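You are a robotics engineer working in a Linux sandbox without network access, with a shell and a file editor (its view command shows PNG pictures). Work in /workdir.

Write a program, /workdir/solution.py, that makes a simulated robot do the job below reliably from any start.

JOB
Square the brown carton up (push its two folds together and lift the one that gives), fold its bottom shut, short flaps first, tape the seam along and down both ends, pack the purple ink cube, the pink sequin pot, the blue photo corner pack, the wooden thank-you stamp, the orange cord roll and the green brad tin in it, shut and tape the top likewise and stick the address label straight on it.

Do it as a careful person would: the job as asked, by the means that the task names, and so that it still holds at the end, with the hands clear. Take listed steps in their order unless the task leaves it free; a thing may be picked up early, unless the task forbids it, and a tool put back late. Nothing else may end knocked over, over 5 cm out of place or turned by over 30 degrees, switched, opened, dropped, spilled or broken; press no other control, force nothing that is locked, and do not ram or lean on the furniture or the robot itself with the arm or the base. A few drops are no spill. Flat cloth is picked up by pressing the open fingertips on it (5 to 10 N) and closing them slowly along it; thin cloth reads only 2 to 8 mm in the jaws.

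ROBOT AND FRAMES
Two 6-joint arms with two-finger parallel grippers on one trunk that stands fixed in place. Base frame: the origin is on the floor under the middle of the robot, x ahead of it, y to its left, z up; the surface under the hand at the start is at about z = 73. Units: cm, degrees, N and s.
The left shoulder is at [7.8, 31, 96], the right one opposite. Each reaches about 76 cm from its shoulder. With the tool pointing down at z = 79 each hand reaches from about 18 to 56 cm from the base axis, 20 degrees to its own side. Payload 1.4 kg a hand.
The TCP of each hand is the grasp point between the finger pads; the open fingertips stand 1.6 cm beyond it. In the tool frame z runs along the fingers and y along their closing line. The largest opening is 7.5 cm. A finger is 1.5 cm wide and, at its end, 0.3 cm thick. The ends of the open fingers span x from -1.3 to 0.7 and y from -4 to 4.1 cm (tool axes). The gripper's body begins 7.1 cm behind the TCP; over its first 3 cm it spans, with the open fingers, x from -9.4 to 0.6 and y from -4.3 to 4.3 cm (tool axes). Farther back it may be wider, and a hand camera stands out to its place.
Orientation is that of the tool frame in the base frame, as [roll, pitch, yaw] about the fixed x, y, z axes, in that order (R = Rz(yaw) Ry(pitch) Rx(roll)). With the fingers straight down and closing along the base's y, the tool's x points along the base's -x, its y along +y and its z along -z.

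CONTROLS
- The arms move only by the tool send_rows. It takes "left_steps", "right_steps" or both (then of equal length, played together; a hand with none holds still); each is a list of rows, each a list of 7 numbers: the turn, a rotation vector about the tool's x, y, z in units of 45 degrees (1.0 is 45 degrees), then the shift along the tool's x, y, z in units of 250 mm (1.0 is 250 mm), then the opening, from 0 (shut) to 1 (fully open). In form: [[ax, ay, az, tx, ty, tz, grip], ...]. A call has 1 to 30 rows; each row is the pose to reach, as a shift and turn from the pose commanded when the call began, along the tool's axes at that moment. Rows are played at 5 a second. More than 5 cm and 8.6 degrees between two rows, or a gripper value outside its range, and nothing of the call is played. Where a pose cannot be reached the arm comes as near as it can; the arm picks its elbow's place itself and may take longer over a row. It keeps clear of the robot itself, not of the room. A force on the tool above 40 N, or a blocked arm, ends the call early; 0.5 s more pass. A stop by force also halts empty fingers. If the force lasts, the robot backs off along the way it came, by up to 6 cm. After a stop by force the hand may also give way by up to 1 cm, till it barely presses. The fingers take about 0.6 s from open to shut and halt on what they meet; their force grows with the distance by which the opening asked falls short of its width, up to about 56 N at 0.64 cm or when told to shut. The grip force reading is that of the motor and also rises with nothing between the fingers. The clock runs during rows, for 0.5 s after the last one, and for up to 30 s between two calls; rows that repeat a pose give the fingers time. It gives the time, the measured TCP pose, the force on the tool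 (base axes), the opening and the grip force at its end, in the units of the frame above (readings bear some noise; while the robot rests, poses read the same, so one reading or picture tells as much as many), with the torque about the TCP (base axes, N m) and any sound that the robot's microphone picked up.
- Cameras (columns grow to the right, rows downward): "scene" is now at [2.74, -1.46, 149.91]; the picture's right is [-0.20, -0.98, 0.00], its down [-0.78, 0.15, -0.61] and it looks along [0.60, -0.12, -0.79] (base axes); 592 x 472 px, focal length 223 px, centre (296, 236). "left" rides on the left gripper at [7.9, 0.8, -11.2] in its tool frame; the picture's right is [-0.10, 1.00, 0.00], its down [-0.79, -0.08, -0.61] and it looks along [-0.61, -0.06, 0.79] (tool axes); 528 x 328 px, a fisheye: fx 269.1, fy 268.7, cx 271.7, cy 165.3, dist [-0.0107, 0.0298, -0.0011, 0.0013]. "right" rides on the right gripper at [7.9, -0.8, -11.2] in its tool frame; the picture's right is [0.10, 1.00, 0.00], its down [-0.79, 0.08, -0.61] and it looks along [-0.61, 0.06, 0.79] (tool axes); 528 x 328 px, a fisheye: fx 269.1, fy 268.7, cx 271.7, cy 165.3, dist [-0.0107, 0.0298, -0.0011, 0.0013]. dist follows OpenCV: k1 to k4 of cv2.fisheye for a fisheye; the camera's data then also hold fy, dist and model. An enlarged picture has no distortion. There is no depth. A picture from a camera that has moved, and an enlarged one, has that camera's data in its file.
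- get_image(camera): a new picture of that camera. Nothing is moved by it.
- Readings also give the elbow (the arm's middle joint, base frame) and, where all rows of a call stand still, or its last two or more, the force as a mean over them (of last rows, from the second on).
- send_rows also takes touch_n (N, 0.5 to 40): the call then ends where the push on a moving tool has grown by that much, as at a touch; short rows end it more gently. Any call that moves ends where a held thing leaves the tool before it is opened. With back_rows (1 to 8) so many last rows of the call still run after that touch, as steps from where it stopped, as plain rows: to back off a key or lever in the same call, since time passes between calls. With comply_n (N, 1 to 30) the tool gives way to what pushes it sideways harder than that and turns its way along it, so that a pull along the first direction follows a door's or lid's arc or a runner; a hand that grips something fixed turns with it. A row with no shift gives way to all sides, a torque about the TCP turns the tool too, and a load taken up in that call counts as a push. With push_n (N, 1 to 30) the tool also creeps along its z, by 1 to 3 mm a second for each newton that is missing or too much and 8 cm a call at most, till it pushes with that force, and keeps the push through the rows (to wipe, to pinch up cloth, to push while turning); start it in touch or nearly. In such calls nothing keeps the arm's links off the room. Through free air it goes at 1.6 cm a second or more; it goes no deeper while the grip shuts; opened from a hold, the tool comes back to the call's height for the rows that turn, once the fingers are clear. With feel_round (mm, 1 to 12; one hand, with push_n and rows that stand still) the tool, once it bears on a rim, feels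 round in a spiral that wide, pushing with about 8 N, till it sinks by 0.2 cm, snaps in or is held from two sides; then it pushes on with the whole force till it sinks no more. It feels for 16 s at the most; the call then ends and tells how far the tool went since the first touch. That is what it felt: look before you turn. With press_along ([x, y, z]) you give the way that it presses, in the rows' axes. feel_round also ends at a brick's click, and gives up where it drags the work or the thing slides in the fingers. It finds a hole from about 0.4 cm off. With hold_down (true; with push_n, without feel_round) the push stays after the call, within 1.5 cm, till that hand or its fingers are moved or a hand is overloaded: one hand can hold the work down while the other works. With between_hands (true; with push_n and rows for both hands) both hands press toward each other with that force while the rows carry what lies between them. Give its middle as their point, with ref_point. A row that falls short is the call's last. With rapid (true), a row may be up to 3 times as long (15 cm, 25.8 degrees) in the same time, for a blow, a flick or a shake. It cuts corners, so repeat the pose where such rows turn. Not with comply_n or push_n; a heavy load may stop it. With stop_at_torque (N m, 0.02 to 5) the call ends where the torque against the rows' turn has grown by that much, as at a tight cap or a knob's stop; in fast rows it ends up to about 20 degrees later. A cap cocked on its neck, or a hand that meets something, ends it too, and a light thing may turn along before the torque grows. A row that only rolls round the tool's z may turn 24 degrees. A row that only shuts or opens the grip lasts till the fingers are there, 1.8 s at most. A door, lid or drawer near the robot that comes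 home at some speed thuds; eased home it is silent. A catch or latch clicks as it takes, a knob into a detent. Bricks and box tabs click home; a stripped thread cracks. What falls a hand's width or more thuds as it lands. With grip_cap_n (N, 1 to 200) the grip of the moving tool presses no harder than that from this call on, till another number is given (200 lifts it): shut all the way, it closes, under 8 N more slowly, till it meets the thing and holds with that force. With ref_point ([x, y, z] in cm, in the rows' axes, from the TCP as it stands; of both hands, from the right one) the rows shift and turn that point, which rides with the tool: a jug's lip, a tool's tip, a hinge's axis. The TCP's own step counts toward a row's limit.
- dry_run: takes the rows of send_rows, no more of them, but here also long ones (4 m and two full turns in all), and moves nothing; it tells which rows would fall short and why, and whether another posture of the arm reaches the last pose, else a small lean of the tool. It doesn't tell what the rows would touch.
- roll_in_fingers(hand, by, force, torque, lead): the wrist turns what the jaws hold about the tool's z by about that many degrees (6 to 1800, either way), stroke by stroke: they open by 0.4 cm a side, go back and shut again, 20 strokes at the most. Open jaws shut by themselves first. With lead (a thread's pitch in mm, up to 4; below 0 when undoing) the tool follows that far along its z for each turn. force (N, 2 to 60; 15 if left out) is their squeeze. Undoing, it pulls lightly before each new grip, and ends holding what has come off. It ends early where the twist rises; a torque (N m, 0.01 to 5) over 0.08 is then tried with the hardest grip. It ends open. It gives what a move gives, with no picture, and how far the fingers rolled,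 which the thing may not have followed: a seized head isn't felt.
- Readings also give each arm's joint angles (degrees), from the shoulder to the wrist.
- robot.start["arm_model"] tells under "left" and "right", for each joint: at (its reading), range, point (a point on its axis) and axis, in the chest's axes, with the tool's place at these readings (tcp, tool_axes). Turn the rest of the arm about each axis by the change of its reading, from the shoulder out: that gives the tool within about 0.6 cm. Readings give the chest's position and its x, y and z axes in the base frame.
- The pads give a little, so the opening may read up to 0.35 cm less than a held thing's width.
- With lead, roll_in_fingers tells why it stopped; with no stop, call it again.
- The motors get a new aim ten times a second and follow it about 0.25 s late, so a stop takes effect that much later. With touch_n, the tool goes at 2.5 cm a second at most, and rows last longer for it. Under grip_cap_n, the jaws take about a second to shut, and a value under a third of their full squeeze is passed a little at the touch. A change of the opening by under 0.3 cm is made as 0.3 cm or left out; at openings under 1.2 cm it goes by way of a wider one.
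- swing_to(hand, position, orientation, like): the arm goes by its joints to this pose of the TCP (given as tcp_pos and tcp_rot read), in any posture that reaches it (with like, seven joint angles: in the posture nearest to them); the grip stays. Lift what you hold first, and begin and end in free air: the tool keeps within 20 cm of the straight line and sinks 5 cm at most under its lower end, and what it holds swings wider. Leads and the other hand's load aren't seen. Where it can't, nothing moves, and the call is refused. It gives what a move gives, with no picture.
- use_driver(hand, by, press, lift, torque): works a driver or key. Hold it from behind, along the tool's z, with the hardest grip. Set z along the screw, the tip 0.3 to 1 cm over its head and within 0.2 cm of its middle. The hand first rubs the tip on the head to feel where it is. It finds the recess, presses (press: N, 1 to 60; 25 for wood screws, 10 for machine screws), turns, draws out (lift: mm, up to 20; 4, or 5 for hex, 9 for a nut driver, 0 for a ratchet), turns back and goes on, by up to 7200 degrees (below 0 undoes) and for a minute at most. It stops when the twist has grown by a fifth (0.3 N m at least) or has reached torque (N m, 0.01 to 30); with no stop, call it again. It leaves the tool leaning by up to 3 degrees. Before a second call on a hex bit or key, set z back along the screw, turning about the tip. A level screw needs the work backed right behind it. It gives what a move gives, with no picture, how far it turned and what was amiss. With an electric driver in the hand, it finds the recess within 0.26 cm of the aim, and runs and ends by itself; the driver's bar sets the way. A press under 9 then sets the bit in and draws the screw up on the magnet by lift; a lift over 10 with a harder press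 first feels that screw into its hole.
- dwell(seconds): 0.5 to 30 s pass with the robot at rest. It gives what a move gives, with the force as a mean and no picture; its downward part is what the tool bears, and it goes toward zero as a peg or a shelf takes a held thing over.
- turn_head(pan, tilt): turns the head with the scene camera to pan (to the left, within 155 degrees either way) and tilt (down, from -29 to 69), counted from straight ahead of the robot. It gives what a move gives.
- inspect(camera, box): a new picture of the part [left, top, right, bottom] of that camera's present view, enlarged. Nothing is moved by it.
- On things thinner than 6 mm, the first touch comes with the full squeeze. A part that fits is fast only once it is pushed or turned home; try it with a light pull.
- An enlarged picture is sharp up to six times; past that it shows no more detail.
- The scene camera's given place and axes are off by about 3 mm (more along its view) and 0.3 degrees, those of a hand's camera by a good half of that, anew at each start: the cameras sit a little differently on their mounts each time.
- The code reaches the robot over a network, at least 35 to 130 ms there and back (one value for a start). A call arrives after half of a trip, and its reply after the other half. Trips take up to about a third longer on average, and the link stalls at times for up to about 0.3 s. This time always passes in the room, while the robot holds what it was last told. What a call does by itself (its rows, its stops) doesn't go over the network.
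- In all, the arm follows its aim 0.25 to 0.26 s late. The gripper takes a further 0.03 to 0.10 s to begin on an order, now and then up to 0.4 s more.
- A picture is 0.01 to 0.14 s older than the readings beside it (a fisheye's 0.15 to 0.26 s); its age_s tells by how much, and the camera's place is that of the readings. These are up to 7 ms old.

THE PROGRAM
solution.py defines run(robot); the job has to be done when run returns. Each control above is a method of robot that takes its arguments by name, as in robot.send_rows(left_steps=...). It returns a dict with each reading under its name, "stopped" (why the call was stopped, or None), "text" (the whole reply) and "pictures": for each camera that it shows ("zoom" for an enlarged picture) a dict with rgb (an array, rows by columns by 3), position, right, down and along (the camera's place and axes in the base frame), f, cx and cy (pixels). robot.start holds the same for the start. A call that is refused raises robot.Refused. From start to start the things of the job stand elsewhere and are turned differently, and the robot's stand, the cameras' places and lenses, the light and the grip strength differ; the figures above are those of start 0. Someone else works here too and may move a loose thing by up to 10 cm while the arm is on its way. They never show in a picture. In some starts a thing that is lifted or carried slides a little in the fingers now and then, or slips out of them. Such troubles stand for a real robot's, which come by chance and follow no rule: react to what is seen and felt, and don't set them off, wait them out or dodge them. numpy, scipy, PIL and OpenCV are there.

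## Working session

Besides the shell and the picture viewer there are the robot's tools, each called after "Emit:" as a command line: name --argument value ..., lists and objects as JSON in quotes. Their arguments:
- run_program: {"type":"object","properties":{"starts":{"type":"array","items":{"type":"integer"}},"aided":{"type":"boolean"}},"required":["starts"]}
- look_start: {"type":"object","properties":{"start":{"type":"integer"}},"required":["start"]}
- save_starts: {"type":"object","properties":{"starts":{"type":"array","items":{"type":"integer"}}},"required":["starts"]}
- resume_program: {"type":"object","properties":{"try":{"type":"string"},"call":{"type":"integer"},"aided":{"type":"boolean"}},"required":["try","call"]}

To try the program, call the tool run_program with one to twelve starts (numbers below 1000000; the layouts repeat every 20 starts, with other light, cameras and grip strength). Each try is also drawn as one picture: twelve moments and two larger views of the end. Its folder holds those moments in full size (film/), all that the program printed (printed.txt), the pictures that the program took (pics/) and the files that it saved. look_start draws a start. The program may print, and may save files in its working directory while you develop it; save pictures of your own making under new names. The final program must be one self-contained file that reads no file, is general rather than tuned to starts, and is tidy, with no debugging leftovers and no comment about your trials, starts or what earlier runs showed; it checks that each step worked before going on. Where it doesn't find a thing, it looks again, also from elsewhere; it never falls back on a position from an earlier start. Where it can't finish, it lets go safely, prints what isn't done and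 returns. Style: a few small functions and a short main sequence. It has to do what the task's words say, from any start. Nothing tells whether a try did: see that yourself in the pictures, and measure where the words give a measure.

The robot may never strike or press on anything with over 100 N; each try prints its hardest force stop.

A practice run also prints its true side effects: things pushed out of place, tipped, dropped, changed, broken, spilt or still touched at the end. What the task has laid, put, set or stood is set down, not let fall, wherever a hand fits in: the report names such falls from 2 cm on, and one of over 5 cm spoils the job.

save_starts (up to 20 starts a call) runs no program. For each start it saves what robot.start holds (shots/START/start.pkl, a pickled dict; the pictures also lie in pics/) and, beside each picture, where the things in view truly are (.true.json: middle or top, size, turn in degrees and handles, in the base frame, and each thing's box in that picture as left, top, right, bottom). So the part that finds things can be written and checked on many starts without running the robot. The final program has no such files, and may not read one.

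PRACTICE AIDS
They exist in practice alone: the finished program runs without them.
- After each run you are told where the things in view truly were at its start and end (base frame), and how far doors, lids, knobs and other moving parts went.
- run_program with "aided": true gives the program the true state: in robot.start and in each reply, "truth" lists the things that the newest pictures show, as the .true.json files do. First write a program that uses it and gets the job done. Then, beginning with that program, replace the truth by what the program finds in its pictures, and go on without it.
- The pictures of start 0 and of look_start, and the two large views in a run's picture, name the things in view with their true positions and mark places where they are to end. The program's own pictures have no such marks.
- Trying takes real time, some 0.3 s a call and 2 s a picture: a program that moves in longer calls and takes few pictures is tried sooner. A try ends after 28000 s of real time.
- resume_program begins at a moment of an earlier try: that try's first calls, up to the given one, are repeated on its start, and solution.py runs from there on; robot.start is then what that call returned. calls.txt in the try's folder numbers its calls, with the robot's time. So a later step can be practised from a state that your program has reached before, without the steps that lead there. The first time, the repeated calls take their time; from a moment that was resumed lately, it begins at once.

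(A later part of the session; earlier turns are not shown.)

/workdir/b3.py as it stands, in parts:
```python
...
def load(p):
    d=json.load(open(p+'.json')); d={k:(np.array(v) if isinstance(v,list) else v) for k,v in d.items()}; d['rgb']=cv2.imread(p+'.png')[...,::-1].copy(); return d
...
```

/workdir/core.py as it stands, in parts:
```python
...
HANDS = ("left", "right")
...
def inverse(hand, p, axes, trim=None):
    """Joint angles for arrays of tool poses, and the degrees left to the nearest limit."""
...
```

```bash
cd /workdir && ls runs | tail -8 && grep -n "====\|SETBACK\|STOPPED\|SOUND\|tape seen\|carton (" runs/107_start23/log.txt | cut -c1-230
```

```text
105_start22
105_start25
105_start36
106_start20
107_start23
107_start37
107_start40
107_start42
1:[0] ==== prepare wall 0 cpu 0
3:[6] carton (0, 0) [ 40.4 -26.7] 15.9 skew 0.7 fit [86.] moved [-4.6 -9.7 15.9] err [ 0.  -0.3  0.9]
4:[6] ==== calibrate wall 17 cpu 1
7:[89] ==== move_gun wall 236 cpu 9
12:[104] carton (0, 0) [ 40.4 -26.6] 15.9 skew -0.1 fit [86.] moved [-0.   0.1 -0. ] err [ 0.  -0.2  0.9]
13:[104] ==== set_up wall 278 cpu 10
14:[104] ==== square_up wall 278 cpu 10
18:[108] carton (0, 0) [ 40.5 -26.8] 15.9 skew 1.2 fit [77.] moved [ 0.1 -0.2  0. ] err [ 0.1 -0.4  0.9]
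48:[145] carton (1, 0) [ 41.4 -21.3] 2.9 skew 8.3 fit [78. 44.] moved [-0.6  1.2  2.9] err [ 0.3 -0.3 -0.1]
49:[145] ==== stand_up wall 395 cpu 11
51:[149] STOPPED stopped in row 5 (left hand): the held thing left the tool; the commanded pose is now the measured one
64:[156] carton (2, 0) [ 40.6 -15.7] 4.4 skew -5.5 fit [76. 56.] moved [-0.4  1.3  1.4] err [ 0.3 -0.8  1.4]
65:[156] ==== seal wall 432 cpu 12
66:[156] ==== fold_short_flaps wall 432 cpu 12
81:[188] carton (2, 180) [ 40.7 -15.7] 5.6 skew -2.6 fit [72. 63.] moved [0.1 0.1 1.2] err [ 0.4 -0.2  1.6]
82:[188] ==== fold_long_flaps wall 549 cpu 14
86:[192] carton (2, 180) [ 40.8 -15.7] 6.3 skew -3.0 fit [71.] moved [ 0.1 -0.   0.6] err [ 0.5 -0.3  2.3]
110:[219] carton (2, 280) [ 40.7 -15.6] 6.2 skew -3.6 fit [81. 57.] moved [0.  0.1 0.6] err [ 0.3 -0.2  1.2]
111:[219] ==== slide wall 669 cpu 16
114:[221] carton (2, 280) [ 40.7 -15.6] 5.8 skew -3.3 fit [84.] moved [ 0.  -0.  -0.4] err [ 0.3 -0.2  0.8]
119:[228] carton (2, 280) [ 42.2 -19.8] 36.6 skew -2.7 fit [85. 85.] moved [ 1.5 -4.3 30.4] err [ 0.3 -0.2  1.6]
120:[229] ==== hold_and_tape wall 708 cpu 18
123:[234] carton (2, 280) [ 42.2 -19.9] 36.6 skew -3.5 fit [64.] moved [ 0.  -0.1  0. ] err [ 0.3 -0.3  1.6]
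133:[248] ==== gun wall 751 cpu 19
135:[254] ==== tape wall 776 cpu 19
189:[312] SOUND heard: snap
195:[325] carton (2, 360) [ 42.7 -13.2] 43.5 skew -2.2 fit [54.] moved [0.6 6.6 6.9] err [ 1.1 -1.  -0.5]
196:[326] tape seen [8.3 7.8 7.9 7.9 8.  7.9 7.8 7.9 7.9 7.9 8.  7.9 8.  7.9 7.9 7.9 8.1 8.1 8.  7.9 8.1 6.2 6.2 6.1]
197:[326] ==== turn_over wall 1021 cpu 21
198:[326] ==== quarter_turn wall 1021 cpu 21
218:[347] carton (3, 0) [ 40.  -17.7] 42.3 skew 2.9 fit [85. 48. 58.] moved [-0.2 -0.1  0.3] err [ 0.2 -0.2  0.3]
219:[347] ==== quarter_turn wall 1096 cpu 23
239:[369] carton (4, 0) [ 42.2 -24.8] 8.3 skew 1.9 fit [83. 72.] moved [0.2 0.2 1.3] err [ 0.2 -0.5  1.3]
240:[369] ==== pack_all wall 1175 cpu 25
241:[369] ==== pack wall 1175 cpu 25
245:[371] carton (4, 0) [ 42.1 -24.8] 8.3 skew 2.1 fit [84.] moved [-0.1  0.1 -0.1] err [ 0.1 -0.5  1.3]
249:[381] STOPPED stopped in row 8 (right hand): the force on the tool changed by as much as was asked; the commanded pose now lies on the row's line, as far along as the tool got
252:[385] ==== pack wall 1258 cpu 26
256:[387] carton (4, 0) [ 43.3 -25. ] 12.9 skew 2.6 fit [86.] moved [ 1.1 -0.2  4.7] err [ 0.1 -0.4  0.9]
260:[397] STOPPED stopped in row 8 (right hand): the force on the tool changed by as much as was asked; the commanded pose now lies on the row's line, as far along as the tool got
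263:[402] ==== pack wall 1331 cpu 29
270:[413] STOPPED stopped in row 3 (left hand): the force on the tool changed by as much as was asked; the commanded pose now lies on the row's line, as far along as the tool got
276:[419] carton (4, 0) [ 43.3 -25.1] 12.9 skew 2.4 fit [86.] moved [ 0.  -0.1 -0.1] err [ 0.2 -0.5  0.9]
280:[428] STOPPED stopped in row 8 (right hand): the force on the tool changed by as much as was asked; the commanded pose now lies on the row's line, as far along as the tool got
283:[432] ==== pack wall 1457 cpu 31
287:[434] carton (4, 0) [ 43.3 -25. ] 13.0 skew 2.2 fit [87.] moved [-0.   0.   0.2] err [ 0.2 -0.4  1. ]
293:[449] ==== pack wall 1521 cpu 33
297:[451] carton (4, 0) [ 43.3 -25.1] 12.0 skew 2.3 fit [85.] moved [ 0. -0. -1.] err [ 0.2 -0.4  1. ]
303:[465] ==== pack wall 1569 cpu 34
307:[467] carton (4, 0) [ 43.3 -25. ] 12.1 skew 2.2 fit [85.] moved [-0.   0.   0.1] err [ 0.2 -0.4  1.1]
311:[480] STOPPED stopped in row 8 (right hand): the force on the tool changed by as much as was asked; the commanded pose now lies on the row's line, as far along as the tool got
317:[489] carton (4, 0) [ 43.3 -25. ] 12.2 skew 2.4 fit [86.] moved [0.  0.  0.1] err [ 0.2 -0.4  1.2]
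318:[489] ==== seal wall 1654 cpu 38
319:[489] ==== slide wall 1654 cpu 38
322:[492] carton (4, 0) [ 43.5 -26. ] 11.9 skew -5.7 fit [57.] moved [ 0.1 -1.  -0.3] err [ 0.4 -1.4  0.9]
327:[499] carton (4, 0) [ 40.8 -17. ] 3.9 skew 1.5 fit [78. 78.] moved [-2.5  8.  -8.3] err [ 0.1 -0.3  0.9]
328:[499] ==== fold_short_flaps wall 1688 cpu 40
343:[531] carton (4, 180) [ 40.7 -16.9] 2.3 skew 2.1 fit [72. 62.] moved [-0.1  0.1 -1.6] err [ 0.3 -0.4  1.3]
344:[531] ==== fold_long_flaps wall 1808 cpu 41
348:[535] carton (4, 180) [ 40.7 -17. ] 3.5 skew 1.3 fit [71.] moved [ 0.  -0.1  1.1] err [ 0.3 -0.4  2.5]
372:[562] carton (4, 280) [ 40.6 -16.9] 2.5 skew 1.9 fit [83. 64.] moved [-0.1  0.   0.1] err [ 0.1 -0.2  0.5]
373:[562] ==== slide wall 1919 cpu 44
376:[564] carton (4, 280) [ 40.6 -16.9] 1.9 skew 2.0 fit [85.] moved [ 0.  -0.  -0.6] err [ 0.1 -0.2 -0.1]
381:[571] carton (4, 280) [ 42.2 -20.6] 36.2 skew 2.4 fit [86. 86.] moved [ 1.6 -3.7 33.8] err [ 0.2 -0.3  0.2]
382:[572] ==== hold_and_tape wall 1956 cpu 46
385:[576] carton (4, 280) [ 42.3 -20.7] 36.4 skew 1.8 fit [64.] moved [ 0.1 -0.   0.2] err [ 0.3 -0.4  0.4]
395:[590] ==== gun wall 1997 cpu 46
397:[596] ==== tape wall 2026 cpu 47
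450:[651] SOUND heard: snap
456:[664] carton (4, 360) [ 41.8 -14.1] 37.7 skew 3.5 fit [77.] moved [-0.4  6.5  1.5] err [ 0.5 -0.4 -0.3]
457:[665] tape seen [7.8 7.8 7.8 7.8 8.  7.9 8.  7.9 8.  8.  8.  8.  8.  7.9 7.9 7.9 7.9 8.  8.  8.1 8.2 7.5 7.6 7.5]
458:[665] ==== stick_label wall 2319 cpu 49
460:[666] carton (4, 360) [ 41.8 -14.1] 37.4 skew 3.2 fit [76.] moved [ 0.   0.  -0.3] err [ 0.5 -0.4 -0.6]
475:[691] carton (4, 360) [ 42.1 -14.2] 36.2 skew 3.2 fit [77.] moved [ 0.2 -0.1 -1.2] err [ 0.6 -0.4 -0.8]
477:[692] ==== tidy_up wall 2449 cpu 51
```

```bash
cd /workdir && grep -n "====\|SETBACK\|STOPPED\|SOUND\|tape seen\|carton (" runs/107_start40/log.txt | cut -c1-260 | tail -70; grep -h "tape seen" -A1 runs/10[3-7]_*/log.txt | grep -v "====" | cut -c1-220
```

```text
339:[506] STOPPED stopped in row 8 (right hand): the force on the tool changed by as much as was asked; the commanded pose now lies on the row's line, as far along as the tool got
342:[510] ==== pack wall 1671 cpu 40
347:[518] STOPPED stopped in row 4 (left hand): the held thing left the tool; the commanded pose is now the measured one
357:[534] STOPPED stopped in row 3 (left hand): the force on the tool changed by as much as was asked; the commanded pose now lies on the row's line, as far along as the tool got
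363:[540] carton (4, 0) [ 47.8 -25.1] 10.4 skew 2.3 fit [83.] moved [-0.  0.  0.] err [ 0.5 -0.2  1.4]
366:[545] STOPPED stopped in row 1 (right hand): the force on the tool changed by as much as was asked; the commanded pose now lies on the row's line, as far along as the tool got
368:[552] STOPPED stopped in row 8 (right hand): the force on the tool changed by as much as was asked; the commanded pose now lies on the row's line, as far along as the tool got
374:[560] carton (4, 0) [ 47.8 -25.1] 10.1 skew 2.5 fit [83.] moved [ 0.  -0.  -0.2] err [ 0.5 -0.3  1.1]
375:[560] ==== seal wall 1838 cpu 46
376:[560] ==== slide wall 1838 cpu 46
379:[563] carton (4, 0) [ 47.9 -25.3] 10.1 skew 1.7 fit [63.] moved [ 0.2 -0.2 -0.1] err [ 0.7 -0.4  1.1]
384:[570] carton (4, 0) [ 45.7 -16.8] 10.5 skew 2.5 fit [79. 79.] moved [-2.1  8.3  0.4] err [ 0.7 -0.2  0.5]
385:[570] ==== fold_short_flaps wall 1874 cpu 48
400:[601] carton (4, 180) [ 45.4 -16.8] 9.3 skew 2.7 fit [74. 63.] moved [-0.3  0.1 -1.2] err [ 0.6 -0.1  0.3]
401:[601] ==== fold_long_flaps wall 1984 cpu 50
405:[605] carton (4, 180) [ 45.4 -16.8] 9.1 skew 2.9 fit [75.] moved [-0.  -0.  -0.2] err [ 0.5 -0.1  0.1]
429:[632] carton (4, 280) [ 45.4 -16.7] 9.2 skew 2.1 fit [78. 56.] moved [ 0.   0.1 -0.1] err [ 0.5 -0.1  0.2]
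430:[632] ==== slide wall 2097 cpu 52
433:[634] carton (4, 280) [ 45.4 -16.7] 9.3 skew 2.3 fit [76.] moved [-0.  -0.   0.1] err [ 0.5 -0.1  0.3]
438:[641] carton (4, 280) [ 47.5 -20.2] 37.0 skew 2.9 fit [85. 86.] moved [ 2.  -3.5 27.8] err [ 0.5 -0.2  1. ]
439:[642] ==== hold_and_tape wall 2136 cpu 54
442:[647] carton (4, 280) [ 47.4 -20.2] 37.0 skew 2.6 fit [64.] moved [-0.  0.  0.] err [ 0.5 -0.2  1. ]
451:[660] ==== gun wall 2176 cpu 55
453:[668] ==== tape wall 2208 cpu 55
505:[724] SOUND heard: snap
511:[737] carton (4, 360) [ 47.5 -20.2] 37.4 skew 3.7 fit [74.] moved [ 0.  -0.1  0.4] err [ 0.5 -0.1  0.4]
512:[738] tape seen [8.4 8.3 8.3 8.4 8.4 8.3 8.5 8.4 8.5 8.5 8.5 8.6 8.6 8.5 8.6 8.7 8.5 8.6 8.5 8.6 8.6 1.6 1.7 1.9]
513:[739] ==== hold_and_tape wall 2466 cpu 58
516:[744] carton (4, 360) [ 47.4 -20.2] 37.3 skew 2.7 fit [65.] moved [-0.1 -0.  -0.1] err [ 0.4 -0.1  0.3]
527:[759] ==== gun wall 2508 cpu 59
529:[767] ==== tape wall 2541 cpu 59
530:[768] STOPPED stopped in row 4 (right hand): the held thing left the tool; the commanded pose is now the measured one
531:[772] SETBACK the tape gun was stopped or lost
533:[777] carton (4, 360) [ 48.2 -21.1] 37.1 skew 3.2 fit [73.] moved [ 0.7 -0.9 -0.3] err [ 0.4 -0.1  0.1]
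536:[792] ==== hold_and_tape wall 2617 cpu 61
539:[799] carton (4, 360) [ 46.6 -22.2] 40.7 skew -0.3 fit [60.] moved [-1.6 -1.1  3.6] err [-1.2 -1.2  3.7]
549:[813] ==== gun wall 2647 cpu 62
551:[818] ==== tape wall 2664 cpu 62
603:[876] SOUND heard: snap
609:[889] carton (4, 360) [ 48.7 -18. ] 37.1 skew 3.0 fit [74.] moved [ 0.4  3.1 -0. ] err [ 0.4 -0.1  0.1]
610:[890] tape seen [8.6 8.4 8.6 8.4 8.4 8.4 8.5 8.6 8.4 8.7 8.7 8.6 8.6 8.7 8.6 8.6 8.6 8.6 8.6 8.7 8.8 2.  2.2 2.3]
611:[891] ==== hold_and_tape wall 2863 cpu 64
614:[898] carton (4, 360) [ 48.7 -18.1] 37.0 skew 2.1 fit [68.] moved [ 0.  -0.1 -0.1] err [ 0.4 -0.2 -0. ]
624:[912] ==== gun wall 2900 cpu 65
626:[917] ==== tape wall 2925 cpu 66
678:[973] SOUND heard: snap
684:[986] carton (4, 360) [ 48.7 -17.8] 37.0 skew 3.2 fit [74.] moved [-0.   0.2 -0.1] err [ 0.5 -0.2 -0. ]
685:[987] tape seen [8.6 8.5 8.5 8.4 8.4 8.4 8.4 8.5 8.4 8.6 8.6 8.5 8.6 8.6 8.6 8.6 8.6 8.6 8.6 8.6 8.7 1.9 2.1 2.2]
686:[988] ==== hold_and_tape wall 3166 cpu 68
689:[995] carton (4, 360) [ 48.6 -17.8] 36.9 skew 2.7 fit [68.] moved [-0.  -0.1 -0.1] err [ 0.4 -0.2 -0.1]
699:[1009] ==== gun wall 3205 cpu 69
701:[1014] ==== tape wall 3232 cpu 70
754:[1073] SOUND heard: snap
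760:[1086] carton (4, 360) [ 48.9 -17.8] 37.3 skew 3.4 fit [72.] moved [ 0.2 -0.   0.3] err [ 0.5 -0.2  0.3]
761:[1087] tape seen [8.6 8.5 8.5 8.6 8.4 8.5 8.4 8.5 8.5 8.5 8.7 8.7 8.5 8.6 8.6 8.5 8.5 8.6 8.7 8.6 8.6 2.1 2.3 2.4]
762:[1088] ==== hold_and_tape wall 3488 cpu 72
765:[1095] carton (4, 360) [ 48.9 -17.9] 37.3 skew 3.1 fit [69.] moved [ 0.1 -0.1  0. ] err [ 0.6 -0.3  0.3]
775:[1109] ==== gun wall 3529 cpu 74
777:[1114] ==== tape wall 3553 cpu 74
829:[1170] SOUND heard: snap
835:[1183] carton (4, 360) [ 48.8 -17.5] 36.9 skew 3.3 fit [74.] moved [-0.1  0.3 -0.3] err [ 0.5 -0.2 -0.1]
836:[1184] tape seen [8.7 8.5 8.5 8.6 8.6 8.5 8.4 8.4 8.6 8.7 8.6 8.6 8.6 8.7 8.7 8.6 8.5 8.5 8.6 8.6 8.8 2.  2.2 2.4]
837:[1185] ==== hold_and_tape wall 3769 cpu 76
840:[1192] carton (4, 360) [ 48.8 -17.5] 37.0 skew 2.8 fit [69.] moved [ 0.  -0.   0.1] err [ 0.5 -0.2  0. ]
851:[1207] ==== gun wall 3796 cpu 78
853:[1213] ==== tape wall 3815 cpu 78
854:[1214] SOUND heard: thud
855:[1214] STOPPED stopped in row 28 (right hand): the held thing left the tool; the commanded pose is now the measured one
856:[1217] SETBACK the tape gun was stopped or lost
858:[1222] carton (4, 360) [ 49.  -17.5] 36.9 skew 3.1 fit [74.] moved [ 0.2 -0.  -0.1] err [ 0.5 -0.1 -0.1]
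[343] tape seen [8.5 8.4 8.3 8.4 8.4 8.4 8.4 8.5 8.3 8.4 8.4 8.4 8.4 8.4 8.3 8.2 8.4 8.4 8.2 8.4 8.3 3.8 4.2 4.5]
--
[740] tape seen [7.9 8.  7.9 8.1 8.2 8.1 8.3 8.4 8.  8.  8.  8.  8.3 8.1 8.2 8.2 8.1 8.3 8.3 8.4 8.4 5.3 5.8 6. ]
--
[339] tape seen [7.9 8.  7.9 7.6 7.9 8.  8.  8.1 7.9 7.9 8.  7.9 8.  8.2 8.3 8.1 7.9 8.  8.3 8.6 8.  5.8 6.2 6.3]
--
[343] tape seen [7.7 7.6 7.6 7.5 7.5 7.7 7.6 7.7 7.5 7.6 7.5 7.6 7.5 7.5 7.6 7.5 7.6 7.5 7.6 7.6 7.8 5.3 5.4 5.5]
--
[345] tape seen [8.  7.9 7.9 7.9 7.9 7.9 7.9 7.9 7.9 8.  8.  8.  8.  8.  8.1 8.  8.1 8.2 8.2 8.2 8.2 4.  4.3 4.4]
--
[716] tape seen [ 7.8  0.7 -0.2 -0.2 -0.2  0.1  0.1  0.  -0.   0.1  0.   0.  -0.  -0.1  5.4  8.2  8.1  8.2  8.2  8.2  8.4 -0.1 -0.  -0. ]
--
[813] tape seen [7.8 7.8 7.9 7.9 7.9 8.  8.  8.  8.  8.  7.9 7.8 7.9 7.9 8.1 8.  8.1 8.1 8.1 8.1 8.3 5.2 5.3 5.4]
--
[335] tape seen [7.8 7.7 7.4 7.6 7.7 7.4 7.3 7.6 7.4 7.5 7.3 7.4 7.4 7.5 7.7 7.6 7.4 7.5 7.5 7.4 7.5 6.9 6.9 6.9]
--
[750] tape seen [7.6 7.8 7.6 7.6 7.6 7.7 7.5 7.8 7.5 7.4 7.4 7.3 7.5 7.4 7.5 7.6 7.5 7.2 7.6 7.5 7.7 7.2 7.  7. ]
--
[326] tape seen [8.3 7.8 7.9 7.9 8.  7.9 7.8 7.9 7.9 7.9 8.  7.9 8.  7.9 7.9 7.9 8.1 8.1 8.  7.9 8.1 6.2 6.2 6.1]
--
[665] tape seen [7.8 7.8 7.8 7.8 8.  7.9 8.  7.9 8.  8.  8.  8.  8.  7.9 7.9 7.9 7.9 8.  8.  8.1 8.2 7.5 7.6 7.5]
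--
[328] tape seen [8.2 8.1 8.1 8.1 8.1 8.1 8.1 8.1 8.  8.1 8.2 8.2 8.3 8.4 8.5 8.5 8.6 8.5 8.5 8.6 8.5 4.6 4.9 5.1]
--
[673] tape seen [8.1 8.1 8.1 8.1 8.1 8.1 8.2 8.3 8.  8.  8.  7.9 8.1 8.4 8.4 8.3 8.4 8.4 8.4 8.4 8.7 6.3 6.6 6.7]
--
[333] tape seen [8.7 8.7 8.5 8.9 8.6 8.8 8.8 8.7 8.8 8.8 9.  8.7 8.7 8.8 8.9 8.8 9.  8.8 8.8 9.1 8.9 4.  4.3 4.3]
--
[738] tape seen [8.4 8.3 8.3 8.4 8.4 8.3 8.5 8.4 8.5 8.5 8.5 8.6 8.6 8.5 8.6 8.7 8.5 8.6 8.5 8.6 8.6 1.6 1.7 1.9]
--
[890] tape seen [8.6 8.4 8.6 8.4 8.4 8.4 8.5 8.6 8.4 8.7 8.7 8.6 8.6 8.7 8.6 8.6 8.6 8.6 8.6 8.7 8.8 2.  2.2 2.3]
--
[987] tape seen [8.6 8.5 8.5 8.4 8.4 8.4 8.4 8.5 8.4 8.6 8.6 8.5 8.6 8.6 8.6 8.6 8.6 8.6 8.6 8.6 8.7 1.9 2.1 2.2]
--
[1087] tape seen [8.6 8.5 8.5 8.6 8.4 8.5 8.4 8.5 8.5 8.5 8.7 8.7 8.5 8.6 8.6 8.5 8.5 8.6 8.7 8.6 8.6 2.1 2.3 2.4]
--
[1184] tape seen [8.7 8.5 8.5 8.6 8.6 8.5 8.4 8.4 8.6 8.7 8.6 8.6 8.6 8.7 8.7 8.6 8.5 8.5 8.6 8.6 8.8 2.  2.2 2.4]
--
[339] tape seen [7.9 8.  7.7 7.9 7.9 7.9 7.9 7.8 7.7 7.8 7.9 7.7 7.7 7.8 7.8 7.8 7.8 7.9 7.9 7.7 7.9 7.  6.9 6.9]
--
[739] tape seen [7.8 7.8 7.7 7.9 7.8 7.8 8.  7.8 7.8 7.8 7.8 7.7 7.8 7.7 7.8 7.7 7.8 7.7 7.9 7.8 7.9 6.9 6.8 6.8]
```

```bash
cd /workdir && sed -n 120,196p runs/107_start23/log.txt | cut -c1-200; sed -n 396,457p runs/107_start23/log.txt | cut -c1-200
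```

```text
[229] ==== hold_and_tape wall 708 cpu 18
[229] easiest left (5.5, 38) margin 32.0 gap 13.1
[234]  C[35.6, -24.0, 85.6] yaw-55 tilt90 lbf=89 fbf=50 bbf=53 rbf=89 w 87.4
[234] carton (2, 280) [ 42.2 -19.9] 36.6 skew -3.5 fit [64.] moved [ 0.  -0.1  0. ] err [ 0.3 -0.3  1.6]
[234] confirm 64.4 63.9
[236] 45 [0.1 5.6 3.9] [ 1.1 -0.5  0.4] 7.1 C[35.6, -24.0, 85.6] -55.0 90 f50 b53
[238] 55 [0.1 5.7 3.2] [-1.4  1.6  0.9] 5.8 C[35.6, -24.1, 85.6] -55.0 90 f58 b60
[240] 63 [0.  5.8 2.1] [ 1.5 -2.5  4.8] 5.0 C[35.6, -24.1, 85.6] -54.0 90 f70 b70
[242] 72 [0.1 5.9 1. ] [-0.1 -0.4  4. ] 4.3 C[35.5, -24.0, 85.6] -54.0 90 f82 b82
[244] 81 [0.1 6.  0.1] [ 0.9 -1.2 10.1] 3.9 C[35.5, -24.0, 85.6] -54.0 90 f90 b90
[246] 90 [ 0.   6.1 -0.2] [-2.7  5.2 19.1] 3.9 C[35.5, -24.0, 85.6] -54.0 90 f90 b90
[247] press 12 [ 0.   6.1 -0.2] [-2.6  5.2 19.4] C[35.5, -24.0, 85.6] -54.0 90 f90 b90
[248] press 14.5 [-0.   6.3 -0.5] [-2.7  4.7 21.8] C[35.5, -24.0, 85.6] -54.0 90 f90 b90
[248] ==== gun wall 751 cpu 19
[252] gun 2.2 [-0.2 -2.7  2.7] [40.7, -67.9, 75.9] yaw 24.0 tilt 0 z [73.0, 78.8] [ 41.1 -68.1  73. ] 25.0
[254] ==== tape wall 776 cpu 19
[254] TIGHT way right 0.9 23
[257] -15 2 err [-0.1 -0.1  0.1] true [  0.  -15.1   2.3] F [1. 1. 1.] C[35.5, -24.1, 85.6] -54.0 90 f9
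[258] pose [ 0.  -0.5 -0.6  2.4  0.9  1.5] 81.8
[258] roller seen [ -0.4 -15.    1.9] true [  0.  -15.1   2.3]
[259] -15 -4.8 err [ 0.1 -0.1  0.2] true [  0.5 -15.2  -4.1] F [-0. -1.  1.] C[35.5, -24.1, 85.6] -54.0 90 f9
[260] -14 -4.8 err [ 0.   0.  -0.1] true [  0.2 -14.2  -4.6] F [ 1. -2.  0.] C[35.5, -24.1, 85.6] -54.0 90 f9
[261] -12.6 -4.8 err [ 0.  -0.1 -0.1] true [  0.3 -13.1  -4.6] F [-0. -4.  1.] C[35.5, -24.1, 85.6] -54.0 90 f9
[262] -12.6 -4.8 err [-0.1  0.3 -0.1] true [  0.2 -13.3  -4.6] F [-1. -4. -1.] heard: rip C[35.5, -24.1, 85.6] -54.0 90 f9
[263] -12.6 -4.8 err [ 0.   0.2 -0.1] true [  0.3 -13.2  -4.6] F [-1. -8.  1.] C[35.5, -24.1, 85.6] -54.0 90 f9
[264] -12.6 -4.0 err [-0.   0.1 -0.2] true [  0.5 -13.   -3.9] F [-1. -7. -2.] heard: rip C[35.5, -24.1, 85.6] -54.0 90 f9
[265] -12.6 -3.2 err [-0.   0.1 -0.1] true [  0.3 -13.1  -3. ] F [-1. -7. -2.] C[35.5, -24.1, 85.6] -54.0 90 f9
[266] -12.6 -2.4 err [-0.   0.1 -0. ] true [  0.4 -13.2  -2.2] F [-1. -7. -2.] C[35.5, -24.1, 85.6] -54.0 90 f9
[267] -12.6 -1.6 err [-0.   0.1  0.1] true [  0.2 -13.1  -1.3] F [ 0. -8.  0.] heard: rip C[35.5, -24.1, 85.6] -54.0 90 f9
[268] -12.6 -0.8 err [-0.   0.1 -0. ] true [  0.3 -13.1  -0.5] F [-1. -6. -2.] C[35.5, -24.1, 85.6] -54.0 90 f9
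[269] -12.6 0 err [0.1 0.4 0.4] true [  0.5 -12.4   0.7] F [ 1. -2. -0.] heard: rip C[35.5, -24.1, 85.6] -54.0 90 f9
[270] -12.6 2.8 err [0.  0.7 0.4] true [  0.4 -11.9   3.5] F [-0. -0.  0.] C[35.5, -24.1, 85.6] -54.0 90 f9
[271] -9.8 2.8 err [-0.1  0.6  0. ] true [ 0.2 -9.2  3.1] F [ 1. -3.  1.] C[35.5, -24.1, 85.6] -54.0 90 f9
[272] -9.8 1.2 err [-0.4 -0.  -0.4] true [-0.1 -9.8  1.2] F [-1.  1. -1.] C[35.5, -24.1, 85.6] -54.0 90 f9
[273] -9.8 1.2 err [-0.2 -0.2 -0.6] true [-0.1 -9.9  1.2] F [-0. -2.  8.] C[35.5, -24.1, 85.6] -54.0 90 f9
[274] -8.6 1.2 err [ 0.3  0.7 -0. ] true [ 0.5 -7.7  1.2] F [ 1. -2.  9.] heard: rip C[35.5, -24.1, 85.6] -54.0 90 f9
[275] -7.2 1.2 err [ 0.2  0.4 -0. ] true [ 0.3 -6.7  1.2] F [ 0. -3. 10.] C[35.5, -24.1, 85.6] -54.0 90 f9
[276] -5.8 1.2 err [ 0.   0.2 -0. ] true [ 0.1 -5.7  1.1] F [ 0. -2. 10.] heard: rip C[35.5, -24.1, 85.6] -54.0 90 f9
[277] -4.4 1.2 err [ 0.   0.1 -0. ] true [ 0.1 -4.2  1.2] F [ 0. -3.  9.] C[35.5, -24.1, 85.6] -54.0 90 f9
[278] -3.0 1.2 err [ 0.1 -0.   0. ] true [ 0.2 -2.8  1.2] F [ 1. -2.  8.] heard: rip C[35.5, -24.1, 85.6] -54.0 90 f9
[279] -1.6 1.2 err [-0.  -0.1  0. ] true [ 0.1 -1.6  1.2] F [ 1. -2.  9.] heard: rip C[35.5, -24.1, 85.6] -54.0 90 f9
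[280] easiest left (8.5, -90, 36, -60) margin 45.0 gap 1.7
[285] press 0 [5.1 8.8 0.3] [0.6 0.3 3.1] C[35.5, -24.1, 85.6] -54.0 90 b90 f90
[286] press 7.0 [ 5.   8.9 -0. ] [-0.1  0.2 10.8] C[35.5, -24.1, 85.6] -54.0 90 b90 f90
[287] press 14.0 [ 4.9  9.  -0.3] [-0.3  1.7 19.3] C[35.5, -24.1, 85.6] -54.0 90 b90 f90
[288] press 15.9 [ 4.9  9.1 -0.4] [-0.1  1.9 19.7] C[35.5, -24.1, 85.6] -54.0 90 b90 f90
[289] press 17.5 [ 4.9  9.2 -0.6] [-0.4  2.1 21.5] C[35.5, -24.1, 85.6] -54.0 90 b90 f90
[290] -0.6 1.2 err [-0.   0.7  0.1] true [-0.   0.3  1.2] F [-1. -1. 10.] heard: rip C[35.5, -24.1, 85.6] -54.0 90 b9
[291] 0.6 1.2 err [0.2 0.1 0.1] true [0.4 0.7 1.2] F [-1. -1. 11.] C[35.5, -24.1, 85.6] -54.0 90 b9
[292] 1.8 1.2 err [ 0.6 -0.6  0.2] true [0.8 1.2 1.2] F [-1. -1. 12.] C[35.5, -24.1, 85.6] -54.0 90 b9
[293] 3.0 1.2 err [ 0.5 -0.7  0.3] true [0.5 2.1 1.3] F [ 0. -1. 11.] heard: rip C[35.5, -24.1, 85.6] -54.0 90 b9
[294] 4.2 1.2 err [ 0.3 -0.4  0.4] true [0.4 3.5 1.3] F [ 1. -2.  9.] C[35.5, -24.1, 85.6] -54.0 90 b9
[295] 5.4 1.2 err [ 0.2 -0.1  0.4] true [0.2 4.7 1.3] F [ 1. -1. 10.] heard: rip C[35.5, -24.1, 85.6] -54.0 90 b9
[296] 6.6 1.2 err [ 0.1 -0.1  0.4] true [0.  6.  1.2] F [ 0. -2. 10.] heard: rip C[35.5, -24.1, 85.6] -54.0 90 b9
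[297] 7.8 1.2 err [-0.1 -0.1  0.4] true [-0.1  7.   1.2] F [ 0. -0.  9.] C[35.5, -24.1, 85.6] -54.0 90 b9
[298] 9.0 1.2 err [-0.2 -0.2  0.3] true [-0.2  7.8  1.2] F [ 0. -1. 11.] heard: rip C[35.5, -24.1, 85.6] -54.0 90 b9
[299] 10.2 1.2 err [-0.3 -0.5  0.2] true [-0.3  8.7  1.3] F [ 1. -2. 10.] C[35.5, -24.1, 85.6] -54.0 90 b9
[300] 10.8 1.2 err [-0.6 -0.8  0.4] true [-0.5  9.2  1.3] F [-1. -1.  2.] C[35.5, -24.1, 85.6] -54.0 90 b9
[301] 11.5 2.2 err [-0.2  0.3 -0.2] true [-0.2 11.2  1.5] F [-0.  1.  1.] C[35.5, -24.1, 85.6] -54.0 90 b9
[302] 14 2 err [-0.2 -0.1 -0.2] true [ 0.  13.2  1.3] F [-1. -1. -1.] C[35.5, -24.1, 85.6] -54.0 90 b9
[303] 14 -0.7 err [-0.1 -0.   0.2] true [ 0.1 13.3 -1. ] F [0. 0. 1.] C[35.5, -24.1, 85.6] -54.0 90 b9
[304] 12.6 -0.7 err [-0.2 -0.   0. ] true [ 0.1 12.2 -1.1] F [1. 5. 1.] heard: rip C[35.5, -24.1, 85.6] -54.0 90 b9
[305] 12.6 -0.7 err [-0.1 -0.2  0. ] true [ 0.2 12.2 -1.2] F [-1.  5. -0.] C[35.5, -24.1, 85.6] -54.0 90 b9
[306] 12.6 -1.4 err [-0.1 -0.2  0.1] true [ 0.3 12.3 -1.8] F [0. 6. 1.] C[35.5, -24.1, 85.6] -54.0 90 b9
[307] 12.6 -2.1 err [ 0.  -0.2 -0. ] true [ 0.3 12.2 -2.6] F [0. 5. 1.] heard: rip C[35.5, -24.1, 85.6] -54.0 90 b9
[308] 12.6 -2.8 err [ 0.  -0.2  0. ] true [ 0.3 12.4 -3.4] F [0. 7. 2.] C[35.5, -24.1, 85.6] -54.0 90 b9
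[309] 12.6 -3.5 err [ 0.  -0.2 -0.1] true [ 0.3 12.4 -4.2] F [-1.  6.  2.] heard: rip C[35.5, -24.1, 85.6] -54.0 90 b9
[310] 12.6 -4.2 err [ 0.1 -0.2  0. ] true [ 0.5 12.4 -4.8] F [-0.  6.  2.] C[35.5, -24.1, 85.6] -54.0 90 b9
[311] 12.6 -4.9 err [ 0.  -0.2 -0. ] true [ 0.5 12.2 -5.4] F [0. 6. 2.] C[35.5, -24.1, 85.6] -54.0 90 b9
[312] SOUND heard: snap
[312] 12.6 -4.9 err [ 0.  -0.6  0.1] true [ 0.4 12.2 -5.3] F [ 3.  6. -1.] heard: snap C[36.3, -24.5, 85.6] -52.0 90 b9
[313] 13.1 -4.9 err [ 0.5  0.3 -0. ] true [ 0.6 13.5 -5.5] F [ 1. -0. -1.] C[36.3, -24.5, 85.6] -52.0 90 b9
[314] 15.6 -4.9 err [-0.1  0.1 -0.1] true [ 0.1 15.7 -5.6] F [-1. -1. -2.] C[36.3, -24.5, 85.6] -52.0 90 b9
[315] 15.6 4 err [ 0.   0.  -0.1] true [ 0.1 15.7  3.3] F [ 1.  0. -0.] C[36.3, -24.5, 85.6] -52.0 90 b9
[325]  C[36.1, -17.5, 86.4] yaw-46 tilt85 fbf=90 lbf=90 w 87.5
[325] carton (2, 360) [ 42.7 -13.2] 43.5 skew -2.2 fit [54.] moved [0.6 6.6 6.9] err [ 1.1 -1.  -0.5]
[326] tape seen [8.3 7.8 7.9 7.9 8.  7.9 7.8 7.9 7.9 7.9 8.  7.9 8.  7.9 7.9 7.9 8.1 8.1 8.  7.9 8.1 6.2 6.2 6.1]
[594] gun 2.2 [ 1.9 -1.6  2.9] [40.8, -68.2, 75.9] yaw 26.0 tilt 0 z [73.0, 78.8] [ 41.1 -68.3  73. ] 26.5
[596] ==== tape wall 2026 cpu 47
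[596] TIGHT way right 0.9 23
[599] -15 2 err [ 0.2 -0.2  0.3] true [ -0.  -15.1   2.7] F [-0.  0.  0.] C[48.2, -15.8, 78.2] -54.0 90 f9
[600] pose [-0.1 -0.4 -0.3  1.8  0.1  1.2] 79.8
[600] roller seen [ -0.1 -15.1   2.2] true [ -0.  -15.1   2.7]
[601] -15 -4.8 err [0. 0. 0.] true [  0.1 -14.9  -4.2] F [-0. -0.  0.] C[48.2, -15.8, 78.2] -54.0 90 f9
[602] -14 -4.8 err [ 0.   0.2 -0.3] true [ -0.  -14.   -4.7] F [ 0. -2.  0.] C[48.2, -15.8, 78.2] -54.0 90 f9
[603] -12.6 -4.8 err [0.1 0.1 0.1] true [  0.3 -12.9  -4.4] F [ 0. -6.  2.] C[48.2, -15.8, 78.2] -54.0 90 f9
[604] -12.6 -4.8 err [ 0.1  0.3 -0.1] true [  0.1 -12.9  -4.4] F [ 1. -7.  2.] heard: rip C[48.2, -15.8, 78.2] -54.0 90 f9
[605] -12.6 -4.8 err [ 0.   0.1 -0. ] true [  0.1 -13.   -4.4] F [ 2. -9.  0.] C[48.2, -15.8, 78.2] -54.0 90 f9
[606] -12.6 -4.0 err [-0.   0.2 -0.1] true [  0.2 -13.   -3.7] F [ 0. -7. -1.] heard: rip C[48.2, -15.8, 78.2] -54.0 90 f9
[607] -12.6 -3.2 err [ 0.   0.2 -0.1] true [  0.2 -13.   -2.9] F [-0. -6. -3.] C[48.2, -15.8, 78.2] -54.0 90 f9
[608] -12.6 -2.4 err [-0.   0.1 -0. ] true [  0.2 -13.   -2. ] F [ 0. -7. -1.] C[48.2, -15.8, 78.2] -54.0 90 f9
[609] -12.6 -1.6 err [-0.   0.2 -0. ] true [  0.2 -13.   -1.2] F [ 0. -7. -0.] heard: rip C[48.2, -15.8, 78.2] -54.0 90 f9
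[610] -12.6 -0.8 err [-0.   0.1  0.1] true [  0.1 -13.   -0.3] F [ 1. -6. -2.] C[48.2, -15.8, 78.2] -54.0 90 f9
[611] -12.6 0 err [0.1 0.3 0.2] true [  0.1 -12.5   0.6] F [ 1. -3.  0.] C[48.2, -15.8, 78.2] -54.0 90 f9
[612] -12.6 2.8 err [-0.1  0.7  0.1] true [  0.  -11.7   3.2] F [ 1. -2.  0.] C[48.2, -15.8, 78.2] -54.0 90 f9
[613] -9.8 2.8 err [-0.3  0.6  0.1] true [-0.5 -9.1  3.3] F [ 2. -2.  1.] C[48.2, -15.8, 78.2] -54.0 90 f9
[614] -9.8 1.2 err [-0.5  0.  -0.3] true [-0.6 -9.7  1.3] F [-1. -0.  1.] C[48.2, -15.8, 78.2] -54.0 90 f9
[615] -9.8 1.2 err [-0.2 -0.3 -0.5] true [-0.3 -9.8  1.3] F [-1.  1.  6.] heard: rip C[48.2, -15.8, 78.2] -54.0 90 f9
[616] -8.6 1.2 err [ 0.3  0.7 -0. ] true [ 0.3 -7.7  1.3] F [-0. -1.  8.] heard: rip C[48.2, -15.8, 78.2] -54.0 90 f9
[617] -7.2 1.2 err [0.1 0.4 0. ] true [ 0.2 -6.7  1.3] F [ 2. -3.  8.] heard: rip C[48.2, -15.8, 78.2] -54.0 90 f9
[618] -5.8 1.2 err [0.  0.2 0. ] true [ 0.1 -5.3  1.4] F [ 1. -2.  8.] C[48.2, -15.8, 78.2] -54.0 90 f9
[619] -4.4 1.2 err [ 0.   0.1 -0. ] true [ 0.2 -4.2  1.3] F [ 0. -1.  9.] C[48.2, -15.8, 78.2] -54.0 90 f9
[620] -3.0 1.2 err [ 0.1 -0.1  0. ] true [-0.1 -2.7  1.3] F [ 0. -2.  9.] heard: rip C[48.2, -15.8, 78.2] -54.0 90 f9
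[621] -1.6 1.2 err [ 0.1 -0.   0. ] true [ 0.  -1.5  1.2] F [ 0. -2. 10.] heard: rip C[48.2, -15.8, 78.2] -54.0 90 f9
[622] easiest left (8.5, -90, 36, -60) margin 45.0 gap 1.7
[625] press 0 [5.  8.8 0.3] [-1.2 -0.5  2.3] C[48.2, -15.8, 78.2] -54.0 90 f90 b90 f90
[626] press 7.0 [5.  8.9 0.1] [1.2 0.4 9.7] C[48.2, -15.8, 78.2] -54.0 90 f90 b90 f90
[627] press 14.0 [ 4.9  9.1 -0.3] [-0.4 -1.  14.9] C[48.2, -15.8, 78.2] -54.0 90 f90 b90 f90
[628] press 19.0 [ 4.9  9.3 -0.6] [-0.2  0.9 22.8] C[48.2, -15.8, 78.2] -54.0 90 f90 b90 f90
[629] -0.6 1.2 err [-0.   0.9  0.1] true [-0.1  0.7  1.4] F [ 0. -2. 10.] heard: rip C[48.2, -15.8, 78.2] -54.0 90 f9
[630] 0.6 1.2 err [0.2 0.2 0.2] true [0.1 0.8 1.3] F [ 0. -2. 10.] C[48.2, -15.8, 78.2] -54.0 90 f9
[631] 1.8 1.2 err [ 0.5 -0.6  0.2] true [0.5 1.2 1.3] F [-0. -1. 12.] C[48.2, -15.8, 78.2] -54.0 90 f9
[632] 3.0 1.2 err [ 0.5 -1.   0.4] true [0.5 2.  1.4] F [ 1. -1.  8.] heard: rip C[48.2, -15.8, 78.2] -54.0 90 f9
[633] 4.2 1.2 err [ 0.4 -0.5  0.4] true [0.3 3.5 1.4] F [-0. -0. 10.] C[48.2, -15.8, 78.2] -54.0 90 f9
[634] 5.4 1.2 err [ 0.3 -0.3  0.5] true [0.2 4.7 1.4] F [ 2. -1.  8.] heard: rip C[48.2, -15.8, 78.2] -54.0 90 f9
[635] 6.6 1.2 err [0.2 0.1 0.5] true [-0.   6.1  1.3] F [ 0.  0. 11.] heard: rip C[48.2, -15.8, 78.2] -54.0 90 f9
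[636] 7.8 1.2 err [-0.1  0.   0.5] true [-0.2  7.2  1.3] F [ 0. -1. 10.] C[48.2, -15.8, 78.2] -54.0 90 f9
[637] 9.0 1.2 err [-0.2 -0.3  0.4] true [-0.4  8.1  1.3] F [-1. -2. 10.] heard: rip C[48.2, -15.8, 78.2] -54.0 90 f9
[638] 10.2 1.2 err [-0.3 -0.5  0.3] true [-0.5  9.   1.2] F [ 0. -0. 10.] C[48.2, -15.8, 78.2] -54.0 90 f9
[639] 10.8 1.2 err [-0.5 -0.7  0.5] true [-0.5  9.5  1.3] F [-1. -1.  2.] C[48.2, -15.8, 78.2] -54.0 90 f9
[640] 11.5 2.2 err [-0.1  0.2  0.1] true [-0.2 11.   1.9] F [-1. -1. -0.] C[48.2, -15.8, 78.2] -54.0 90 f9
[641] 14 2 err [-0.2 -0.1 -0.1] true [-0.1 13.4  1.4] F [ 0. -0.  1.] C[48.2, -15.8, 78.2] -54.0 90 f9
[642] 14 -0.7 err [-0.1 -0.   0.1] true [-0.  13.5 -1.1] F [-0. -0.  2.] C[48.2, -15.8, 78.2] -54.0 90 f9
[643] 12.6 -0.7 err [-0.3 -0.1 -0.1] true [-0.2 12.4 -1.4] F [-0.  5.  0.] heard: rip C[48.2, -15.8, 78.2] -54.0 90 f9
[644] 12.6 -0.7 err [-0.2 -0.3 -0.1] true [-0.  12.2 -1.3] F [-2.  7.  2.] C[48.2, -15.8, 78.2] -54.0 90 f9
[645] 12.6 -1.4 err [-0.1 -0.3 -0. ] true [ 0.1 12.2 -1.9] F [-0.  6.  2.] heard: rip C[48.2, -15.8, 78.2] -54.0 90 f9
[646] 12.6 -2.1 err [ 0.  -0.3  0.1] true [ 0.3 12.2 -2.5] F [-2.  5.  1.] C[48.2, -15.8, 78.2] -54.0 90 f9
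[647] 12.6 -2.8 err [ 0.  -0.2 -0.1] true [ 0.3 12.3 -3.3] F [-0.  7.  2.] C[48.2, -15.8, 78.2] -54.0 90 f9
[648] 12.6 -3.5 err [ 0.  -0.3  0. ] true [ 0.3 12.2 -3.9] F [-1.  6.  2.] heard: rip C[48.2, -15.8, 78.2] -54.0 90 f9
[649] 12.6 -4.2 err [ 0.  -0.2 -0. ] true [ 0.3 12.3 -4.8] F [-0.  6.  2.] C[48.2, -15.8, 78.2] -54.0 90 f9
[650] 12.6 -4.9 err [-0.  -0.2 -0. ] true [ 0.3 12.3 -5.4] F [-0.  6.  1.] heard: snap, rip C[48.2, -15.8, 78.2] -54.0 90 f9
[651] SOUND heard: snap
[651] 12.6 -4.9 err [ 0.1 -0.3  0.1] true [ 0.3 12.4 -5.4] F [-0.  9. -0.] heard: snap C[48.2, -15.8, 78.2] -54.0 90 f9
[652] 13.1 -4.9 err [0.4 0.2 0.1] true [ 0.3 13.  -5.4] F [-0.  2. -1.] C[48.2, -15.8, 78.2] -54.0 90 f9
[653] 15.6 -4.9 err [0.1 0.2 0. ] true [ 0.1 15.3 -5.6] F [-1. -1. -0.] C[48.2, -15.8, 78.2] -54.0 90 f9
[654] 15.6 4 err [-0.  -0.1  0. ] true [-0.2 15.1  3.3] F [ 1. -0. -1.] C[48.2, -15.8, 78.2] -54.0 90 f9
[664]  C[47.3, -9.0, 78.8] yaw-52 tilt90 btf=90 w 87.5
[664] carton (4, 360) [ 41.8 -14.1] 37.7 skew 3.5 fit [77.] moved [-0.4  6.5  1.5] err [ 0.5 -0.4 -0.3]
[665] tape seen [7.8 7.8 7.8 7.8 8.  7.9 8.  7.9 8.  8.  8.  8.  8.  7.9 7.9 7.9 7.9 8.  8.  8.1 8.2 7.5 7.6 7.5]
```

```bash
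cd /workdir && sed -n 312,327p runs/107_start23/calls.txt | cut -c1-220; sed -n 652,666p runs/107_start23/calls.txt | cut -c1-220; ls runs/107_start23 | head -30; python3 - <<'E'
import pickle,numpy as np
np.set_printoptions(precision=1,suppress=True,linewidth=160)
import sys; sys.path.insert(0,'.')
from aid import *
A=pickle.load(open('runs/107_start23/aims.pkl','rb'))
for k in list(range(314,326))+list(range(653,665)):
    a=A[k][0]; print(k,[(h,a[h][0],inverse(h,*a[h][:2])[0].round()) for h in HANDS],A[k][1])
E
```

```text
312 643.6 s send_rows
313 644.9 s send_rows
314 645.9 s send_rows
315 648.1 s send_rows
316 650.5 s send_rows
317 657.2 s send_rows
318 660.5 s send_rows
319 661.8 s send_rows
320 664.2 s send_rows
321 666.0 s send_rows
322 667.6 s send_rows
323 673.1 s send_rows
324 678.7 s send_rows
325 678.8 s inspect
326 679.5 s inspect
327 685.0 s send_rows
652 1391.5 s send_rows
653 1392.6 s send_rows
654 1394.8 s send_rows
655 1397.2 s send_rows
656 1403.9 s send_rows
657 1407.2 s send_rows
658 1408.4 s send_rows
659 1410.8 s send_rows
660 1412.6 s send_rows
661 1414.3 s send_rows
662 1419.8 s send_rows
663 1425.3 s send_rows
664 1425.5 s inspect
665 1426.2 s inspect
666 1426.3 s inspect
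aims.pkl
calls.txt
film
film.png
gun258.pkl
gun600.pkl
head370.pkl
head386.pkl
head403.pkl
head418.pkl
head433.pkl
head450.pkl
head466.pkl
item374.pkl
item390.pkl
item405.pkl
item422.pkl
item437.pkl
item454.pkl
item470.pkl
log.txt
look104.pkl
look108.pkl
look145.pkl
look156.pkl
look188.pkl
look192.pkl
look219.pkl
look221.pkl
look228.pkl
314 [('left', array([40.75, -5.64, 87.09]), array([34., 41., 83., 29., 56., 15.])), ('right', array([ 27.93,   0.16, 103.63]), array([ 76., -12., 137., -15., 140., -25.]))] {'left': 0, 'right': 0}
315 [('left', array([40.75, -5.64, 87.09]), array([34., 41., 83., 29., 56., 15.])), ('right', array([ 28.  ,   0.04, 112.61]), array([ 76., -16., 119.,   6., 140., -25.]))] {'left': 0, 'right': 0}
316 [('left', array([41.82, -4.35, 95.49]), array([29., 34., 81., 32., 44., 14.])), ('right', array([ 28.  ,   0.04, 112.61]), array([ 76., -16., 119.,   6., 140., -25.]))] {'left': 0, 'right': 0}
317 [('left', array([41.82, -4.35, 95.49]), array([29., 34., 81., 32., 44., 14.])), ('right', array([ 45.88, -54.57,  99.88]), array([-30.,  29.,  65.,  62., 107.,  48.]))] {'left': 0, 'right': 0}
318 [('left', array([41.82, -4.35, 95.49]), array([29., 34., 81., 32., 44., 14.])), ('right', array([ 37.06, -71.74,  83.7 ]), array([-64.,  64.,  44.,  71.,  72.,  91.]))] {'left': 0, 'right': 0}
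319 [('left', array([41.82, -4.35, 95.49]), array([29., 34., 81., 32., 44., 14.])), ('right', array([ 37.06, -71.74,  80.2 ]), array([-64.,  66.,  48.,  65.,  72.,  91.]))] {'left': 0, 'right': 0}
320 [('left', array([41.82, -4.35, 95.49]), array([29., 34., 81., 32., 44., 14.])), ('right', array([ 37.06, -71.74,  75.7 ]), array([-64.,  70.,  51.,  59.,  72.,  91.]))] {'left': 0, 'right': 0}
321 [('left', array([41.82, -4.35, 95.49]), array([29., 34., 81., 32., 44., 14.])), ('right', array([ 37.06, -71.74,  75.7 ]), array([-64.,  70.,  51.,  59.,  72.,  91.]))] {'left': 0, 'right': 0.7}
322 [('left', array([41.82, -4.35, 95.49]), array([29., 34., 81., 32., 44., 14.])), ('right', array([ 35.38, -72.52,  81.41]), array([-66.,  66.,  47.,  68.,  72.,  89.]))] {'left': 0, 'right': 0.7}
323 [('left', array([41.82, -4.35, 95.49]), array([29., 34., 81., 32., 44., 14.])), ('right', array([ 15.46, -49.03, 102.76]), array([-63., -19., 109.,  72.,  91.,   1.]))] {'left': 0, 'right': 0.7}
324 [('left', array([ 20.45,  32.49, 101.65]), array([ -9., -34., 119.,  76.,  91.,   3.])), ('right', array([ 15.46, -49.03, 102.76]), array([-63., -19., 109.,  72.,  91.,   1.]))] {'left': 0, 'right': 0.7}
325 [('left', array([ 20.45,  32.49, 101.65]), array([ -9., -34., 119.,  76.,  91.,   3.])), ('right', array([ 15.46, -49.03, 102.76]), array([-63., -19., 109.,  72.,  91.,   1.]))] {'left': 0, 'right': 0.7}
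653 [('left', array([40.37, -5.73, 79.4 ]), array([35., 48., 88., 16., 57., 16.])), ('right', array([28.11, -0.63, 96.05]), array([ 75.,  -2., 149., -37., 139., -25.]))] {'left': 0, 'right': 0}
654 [('left', array([40.37, -5.73, 79.4 ]), array([35., 48., 88., 16., 57., 16.])), ('right', array([ 28.1 ,  -0.85, 105.01]), array([ 75., -15., 136., -12., 139., -25.]))] {'left': 0, 'right': 0}
655 [('left', array([41.71, -4.87, 87.91]), array([30., 40., 89., 18., 45., 14.])), ('right', array([ 28.1 ,  -0.85, 105.01]), array([ 75., -15., 136., -12., 139., -25.]))] {'left': 0, 'right': 0}
656 [('left', array([41.71, -4.87, 87.91]), array([30., 40., 89., 18., 45., 14.])), ('right', array([ 46.11, -54.85,  97.29]), array([-30.,  29.,  71.,  56., 106.,  48.]))] {'left': 0, 'right': 0}
657 [('left', array([41.71, -4.87, 87.91]), array([30., 40., 89., 18., 45., 14.])), ('right', array([ 37.06, -71.74,  83.7 ]), array([-64.,  64.,  44.,  71.,  72.,  91.]))] {'left': 0, 'right': 0}
658 [('left', array([41.71, -4.87, 87.91]), array([30., 40., 89., 18., 45., 14.])), ('right', array([ 37.06, -71.74,  80.2 ]), array([-64.,  66.,  48.,  65.,  72.,  91.]))] {'left': 0, 'right': 0}
659 [('left', array([41.71, -4.87, 87.91]), array([30., 40., 89., 18., 45., 14.])), ('right', array([ 37.06, -71.74,  75.7 ]), array([-64.,  70.,  51.,  59.,  72.,  91.]))] {'left': 0, 'right': 0}
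660 [('left', array([41.71, -4.87, 87.91]), array([30., 40., 89., 18., 45., 14.])), ('right', array([ 37.06, -71.74,  75.7 ]), array([-64.,  70.,  51.,  59.,  72.,  91.]))] {'left': 0, 'right': 0.7}
661 [('left', array([41.71, -4.87, 87.91]), array([30., 40., 89., 18., 45., 14.])), ('right', array([ 35.38, -72.52,  81.41]), array([-66.,  66.,  47.,  68.,  72.,  89.]))] {'left': 0, 'right': 0.7}
662 [('left', array([41.71, -4.87, 87.91]), array([30., 40., 89., 18., 45., 14.])), ('right', array([ 15.46, -49.03, 102.76]), array([-63., -19., 109.,  72.,  91.,   1.]))] {'left': 0, 'right': 0.7}
663 [('left', array([ 20.45,  32.49, 101.65]), array([ -9., -34., 119.,  76.,  91.,   3.])), ('right', array([ 15.46, -49.03, 102.76]), array([-63., -19., 109.,  72.,  91.,   1.]))] {'left': 0, 'right': 0.7}
664 [('left', array([ 20.45,  32.49, 101.65]), array([ -9., -34., 119.,  76.,  91.,   3.])), ('right', array([ 15.46, -49.03, 102.76]), array([-63., -19., 109.,  72.,  91.,   1.]))] {'left': 0, 'right': 0.7}
```

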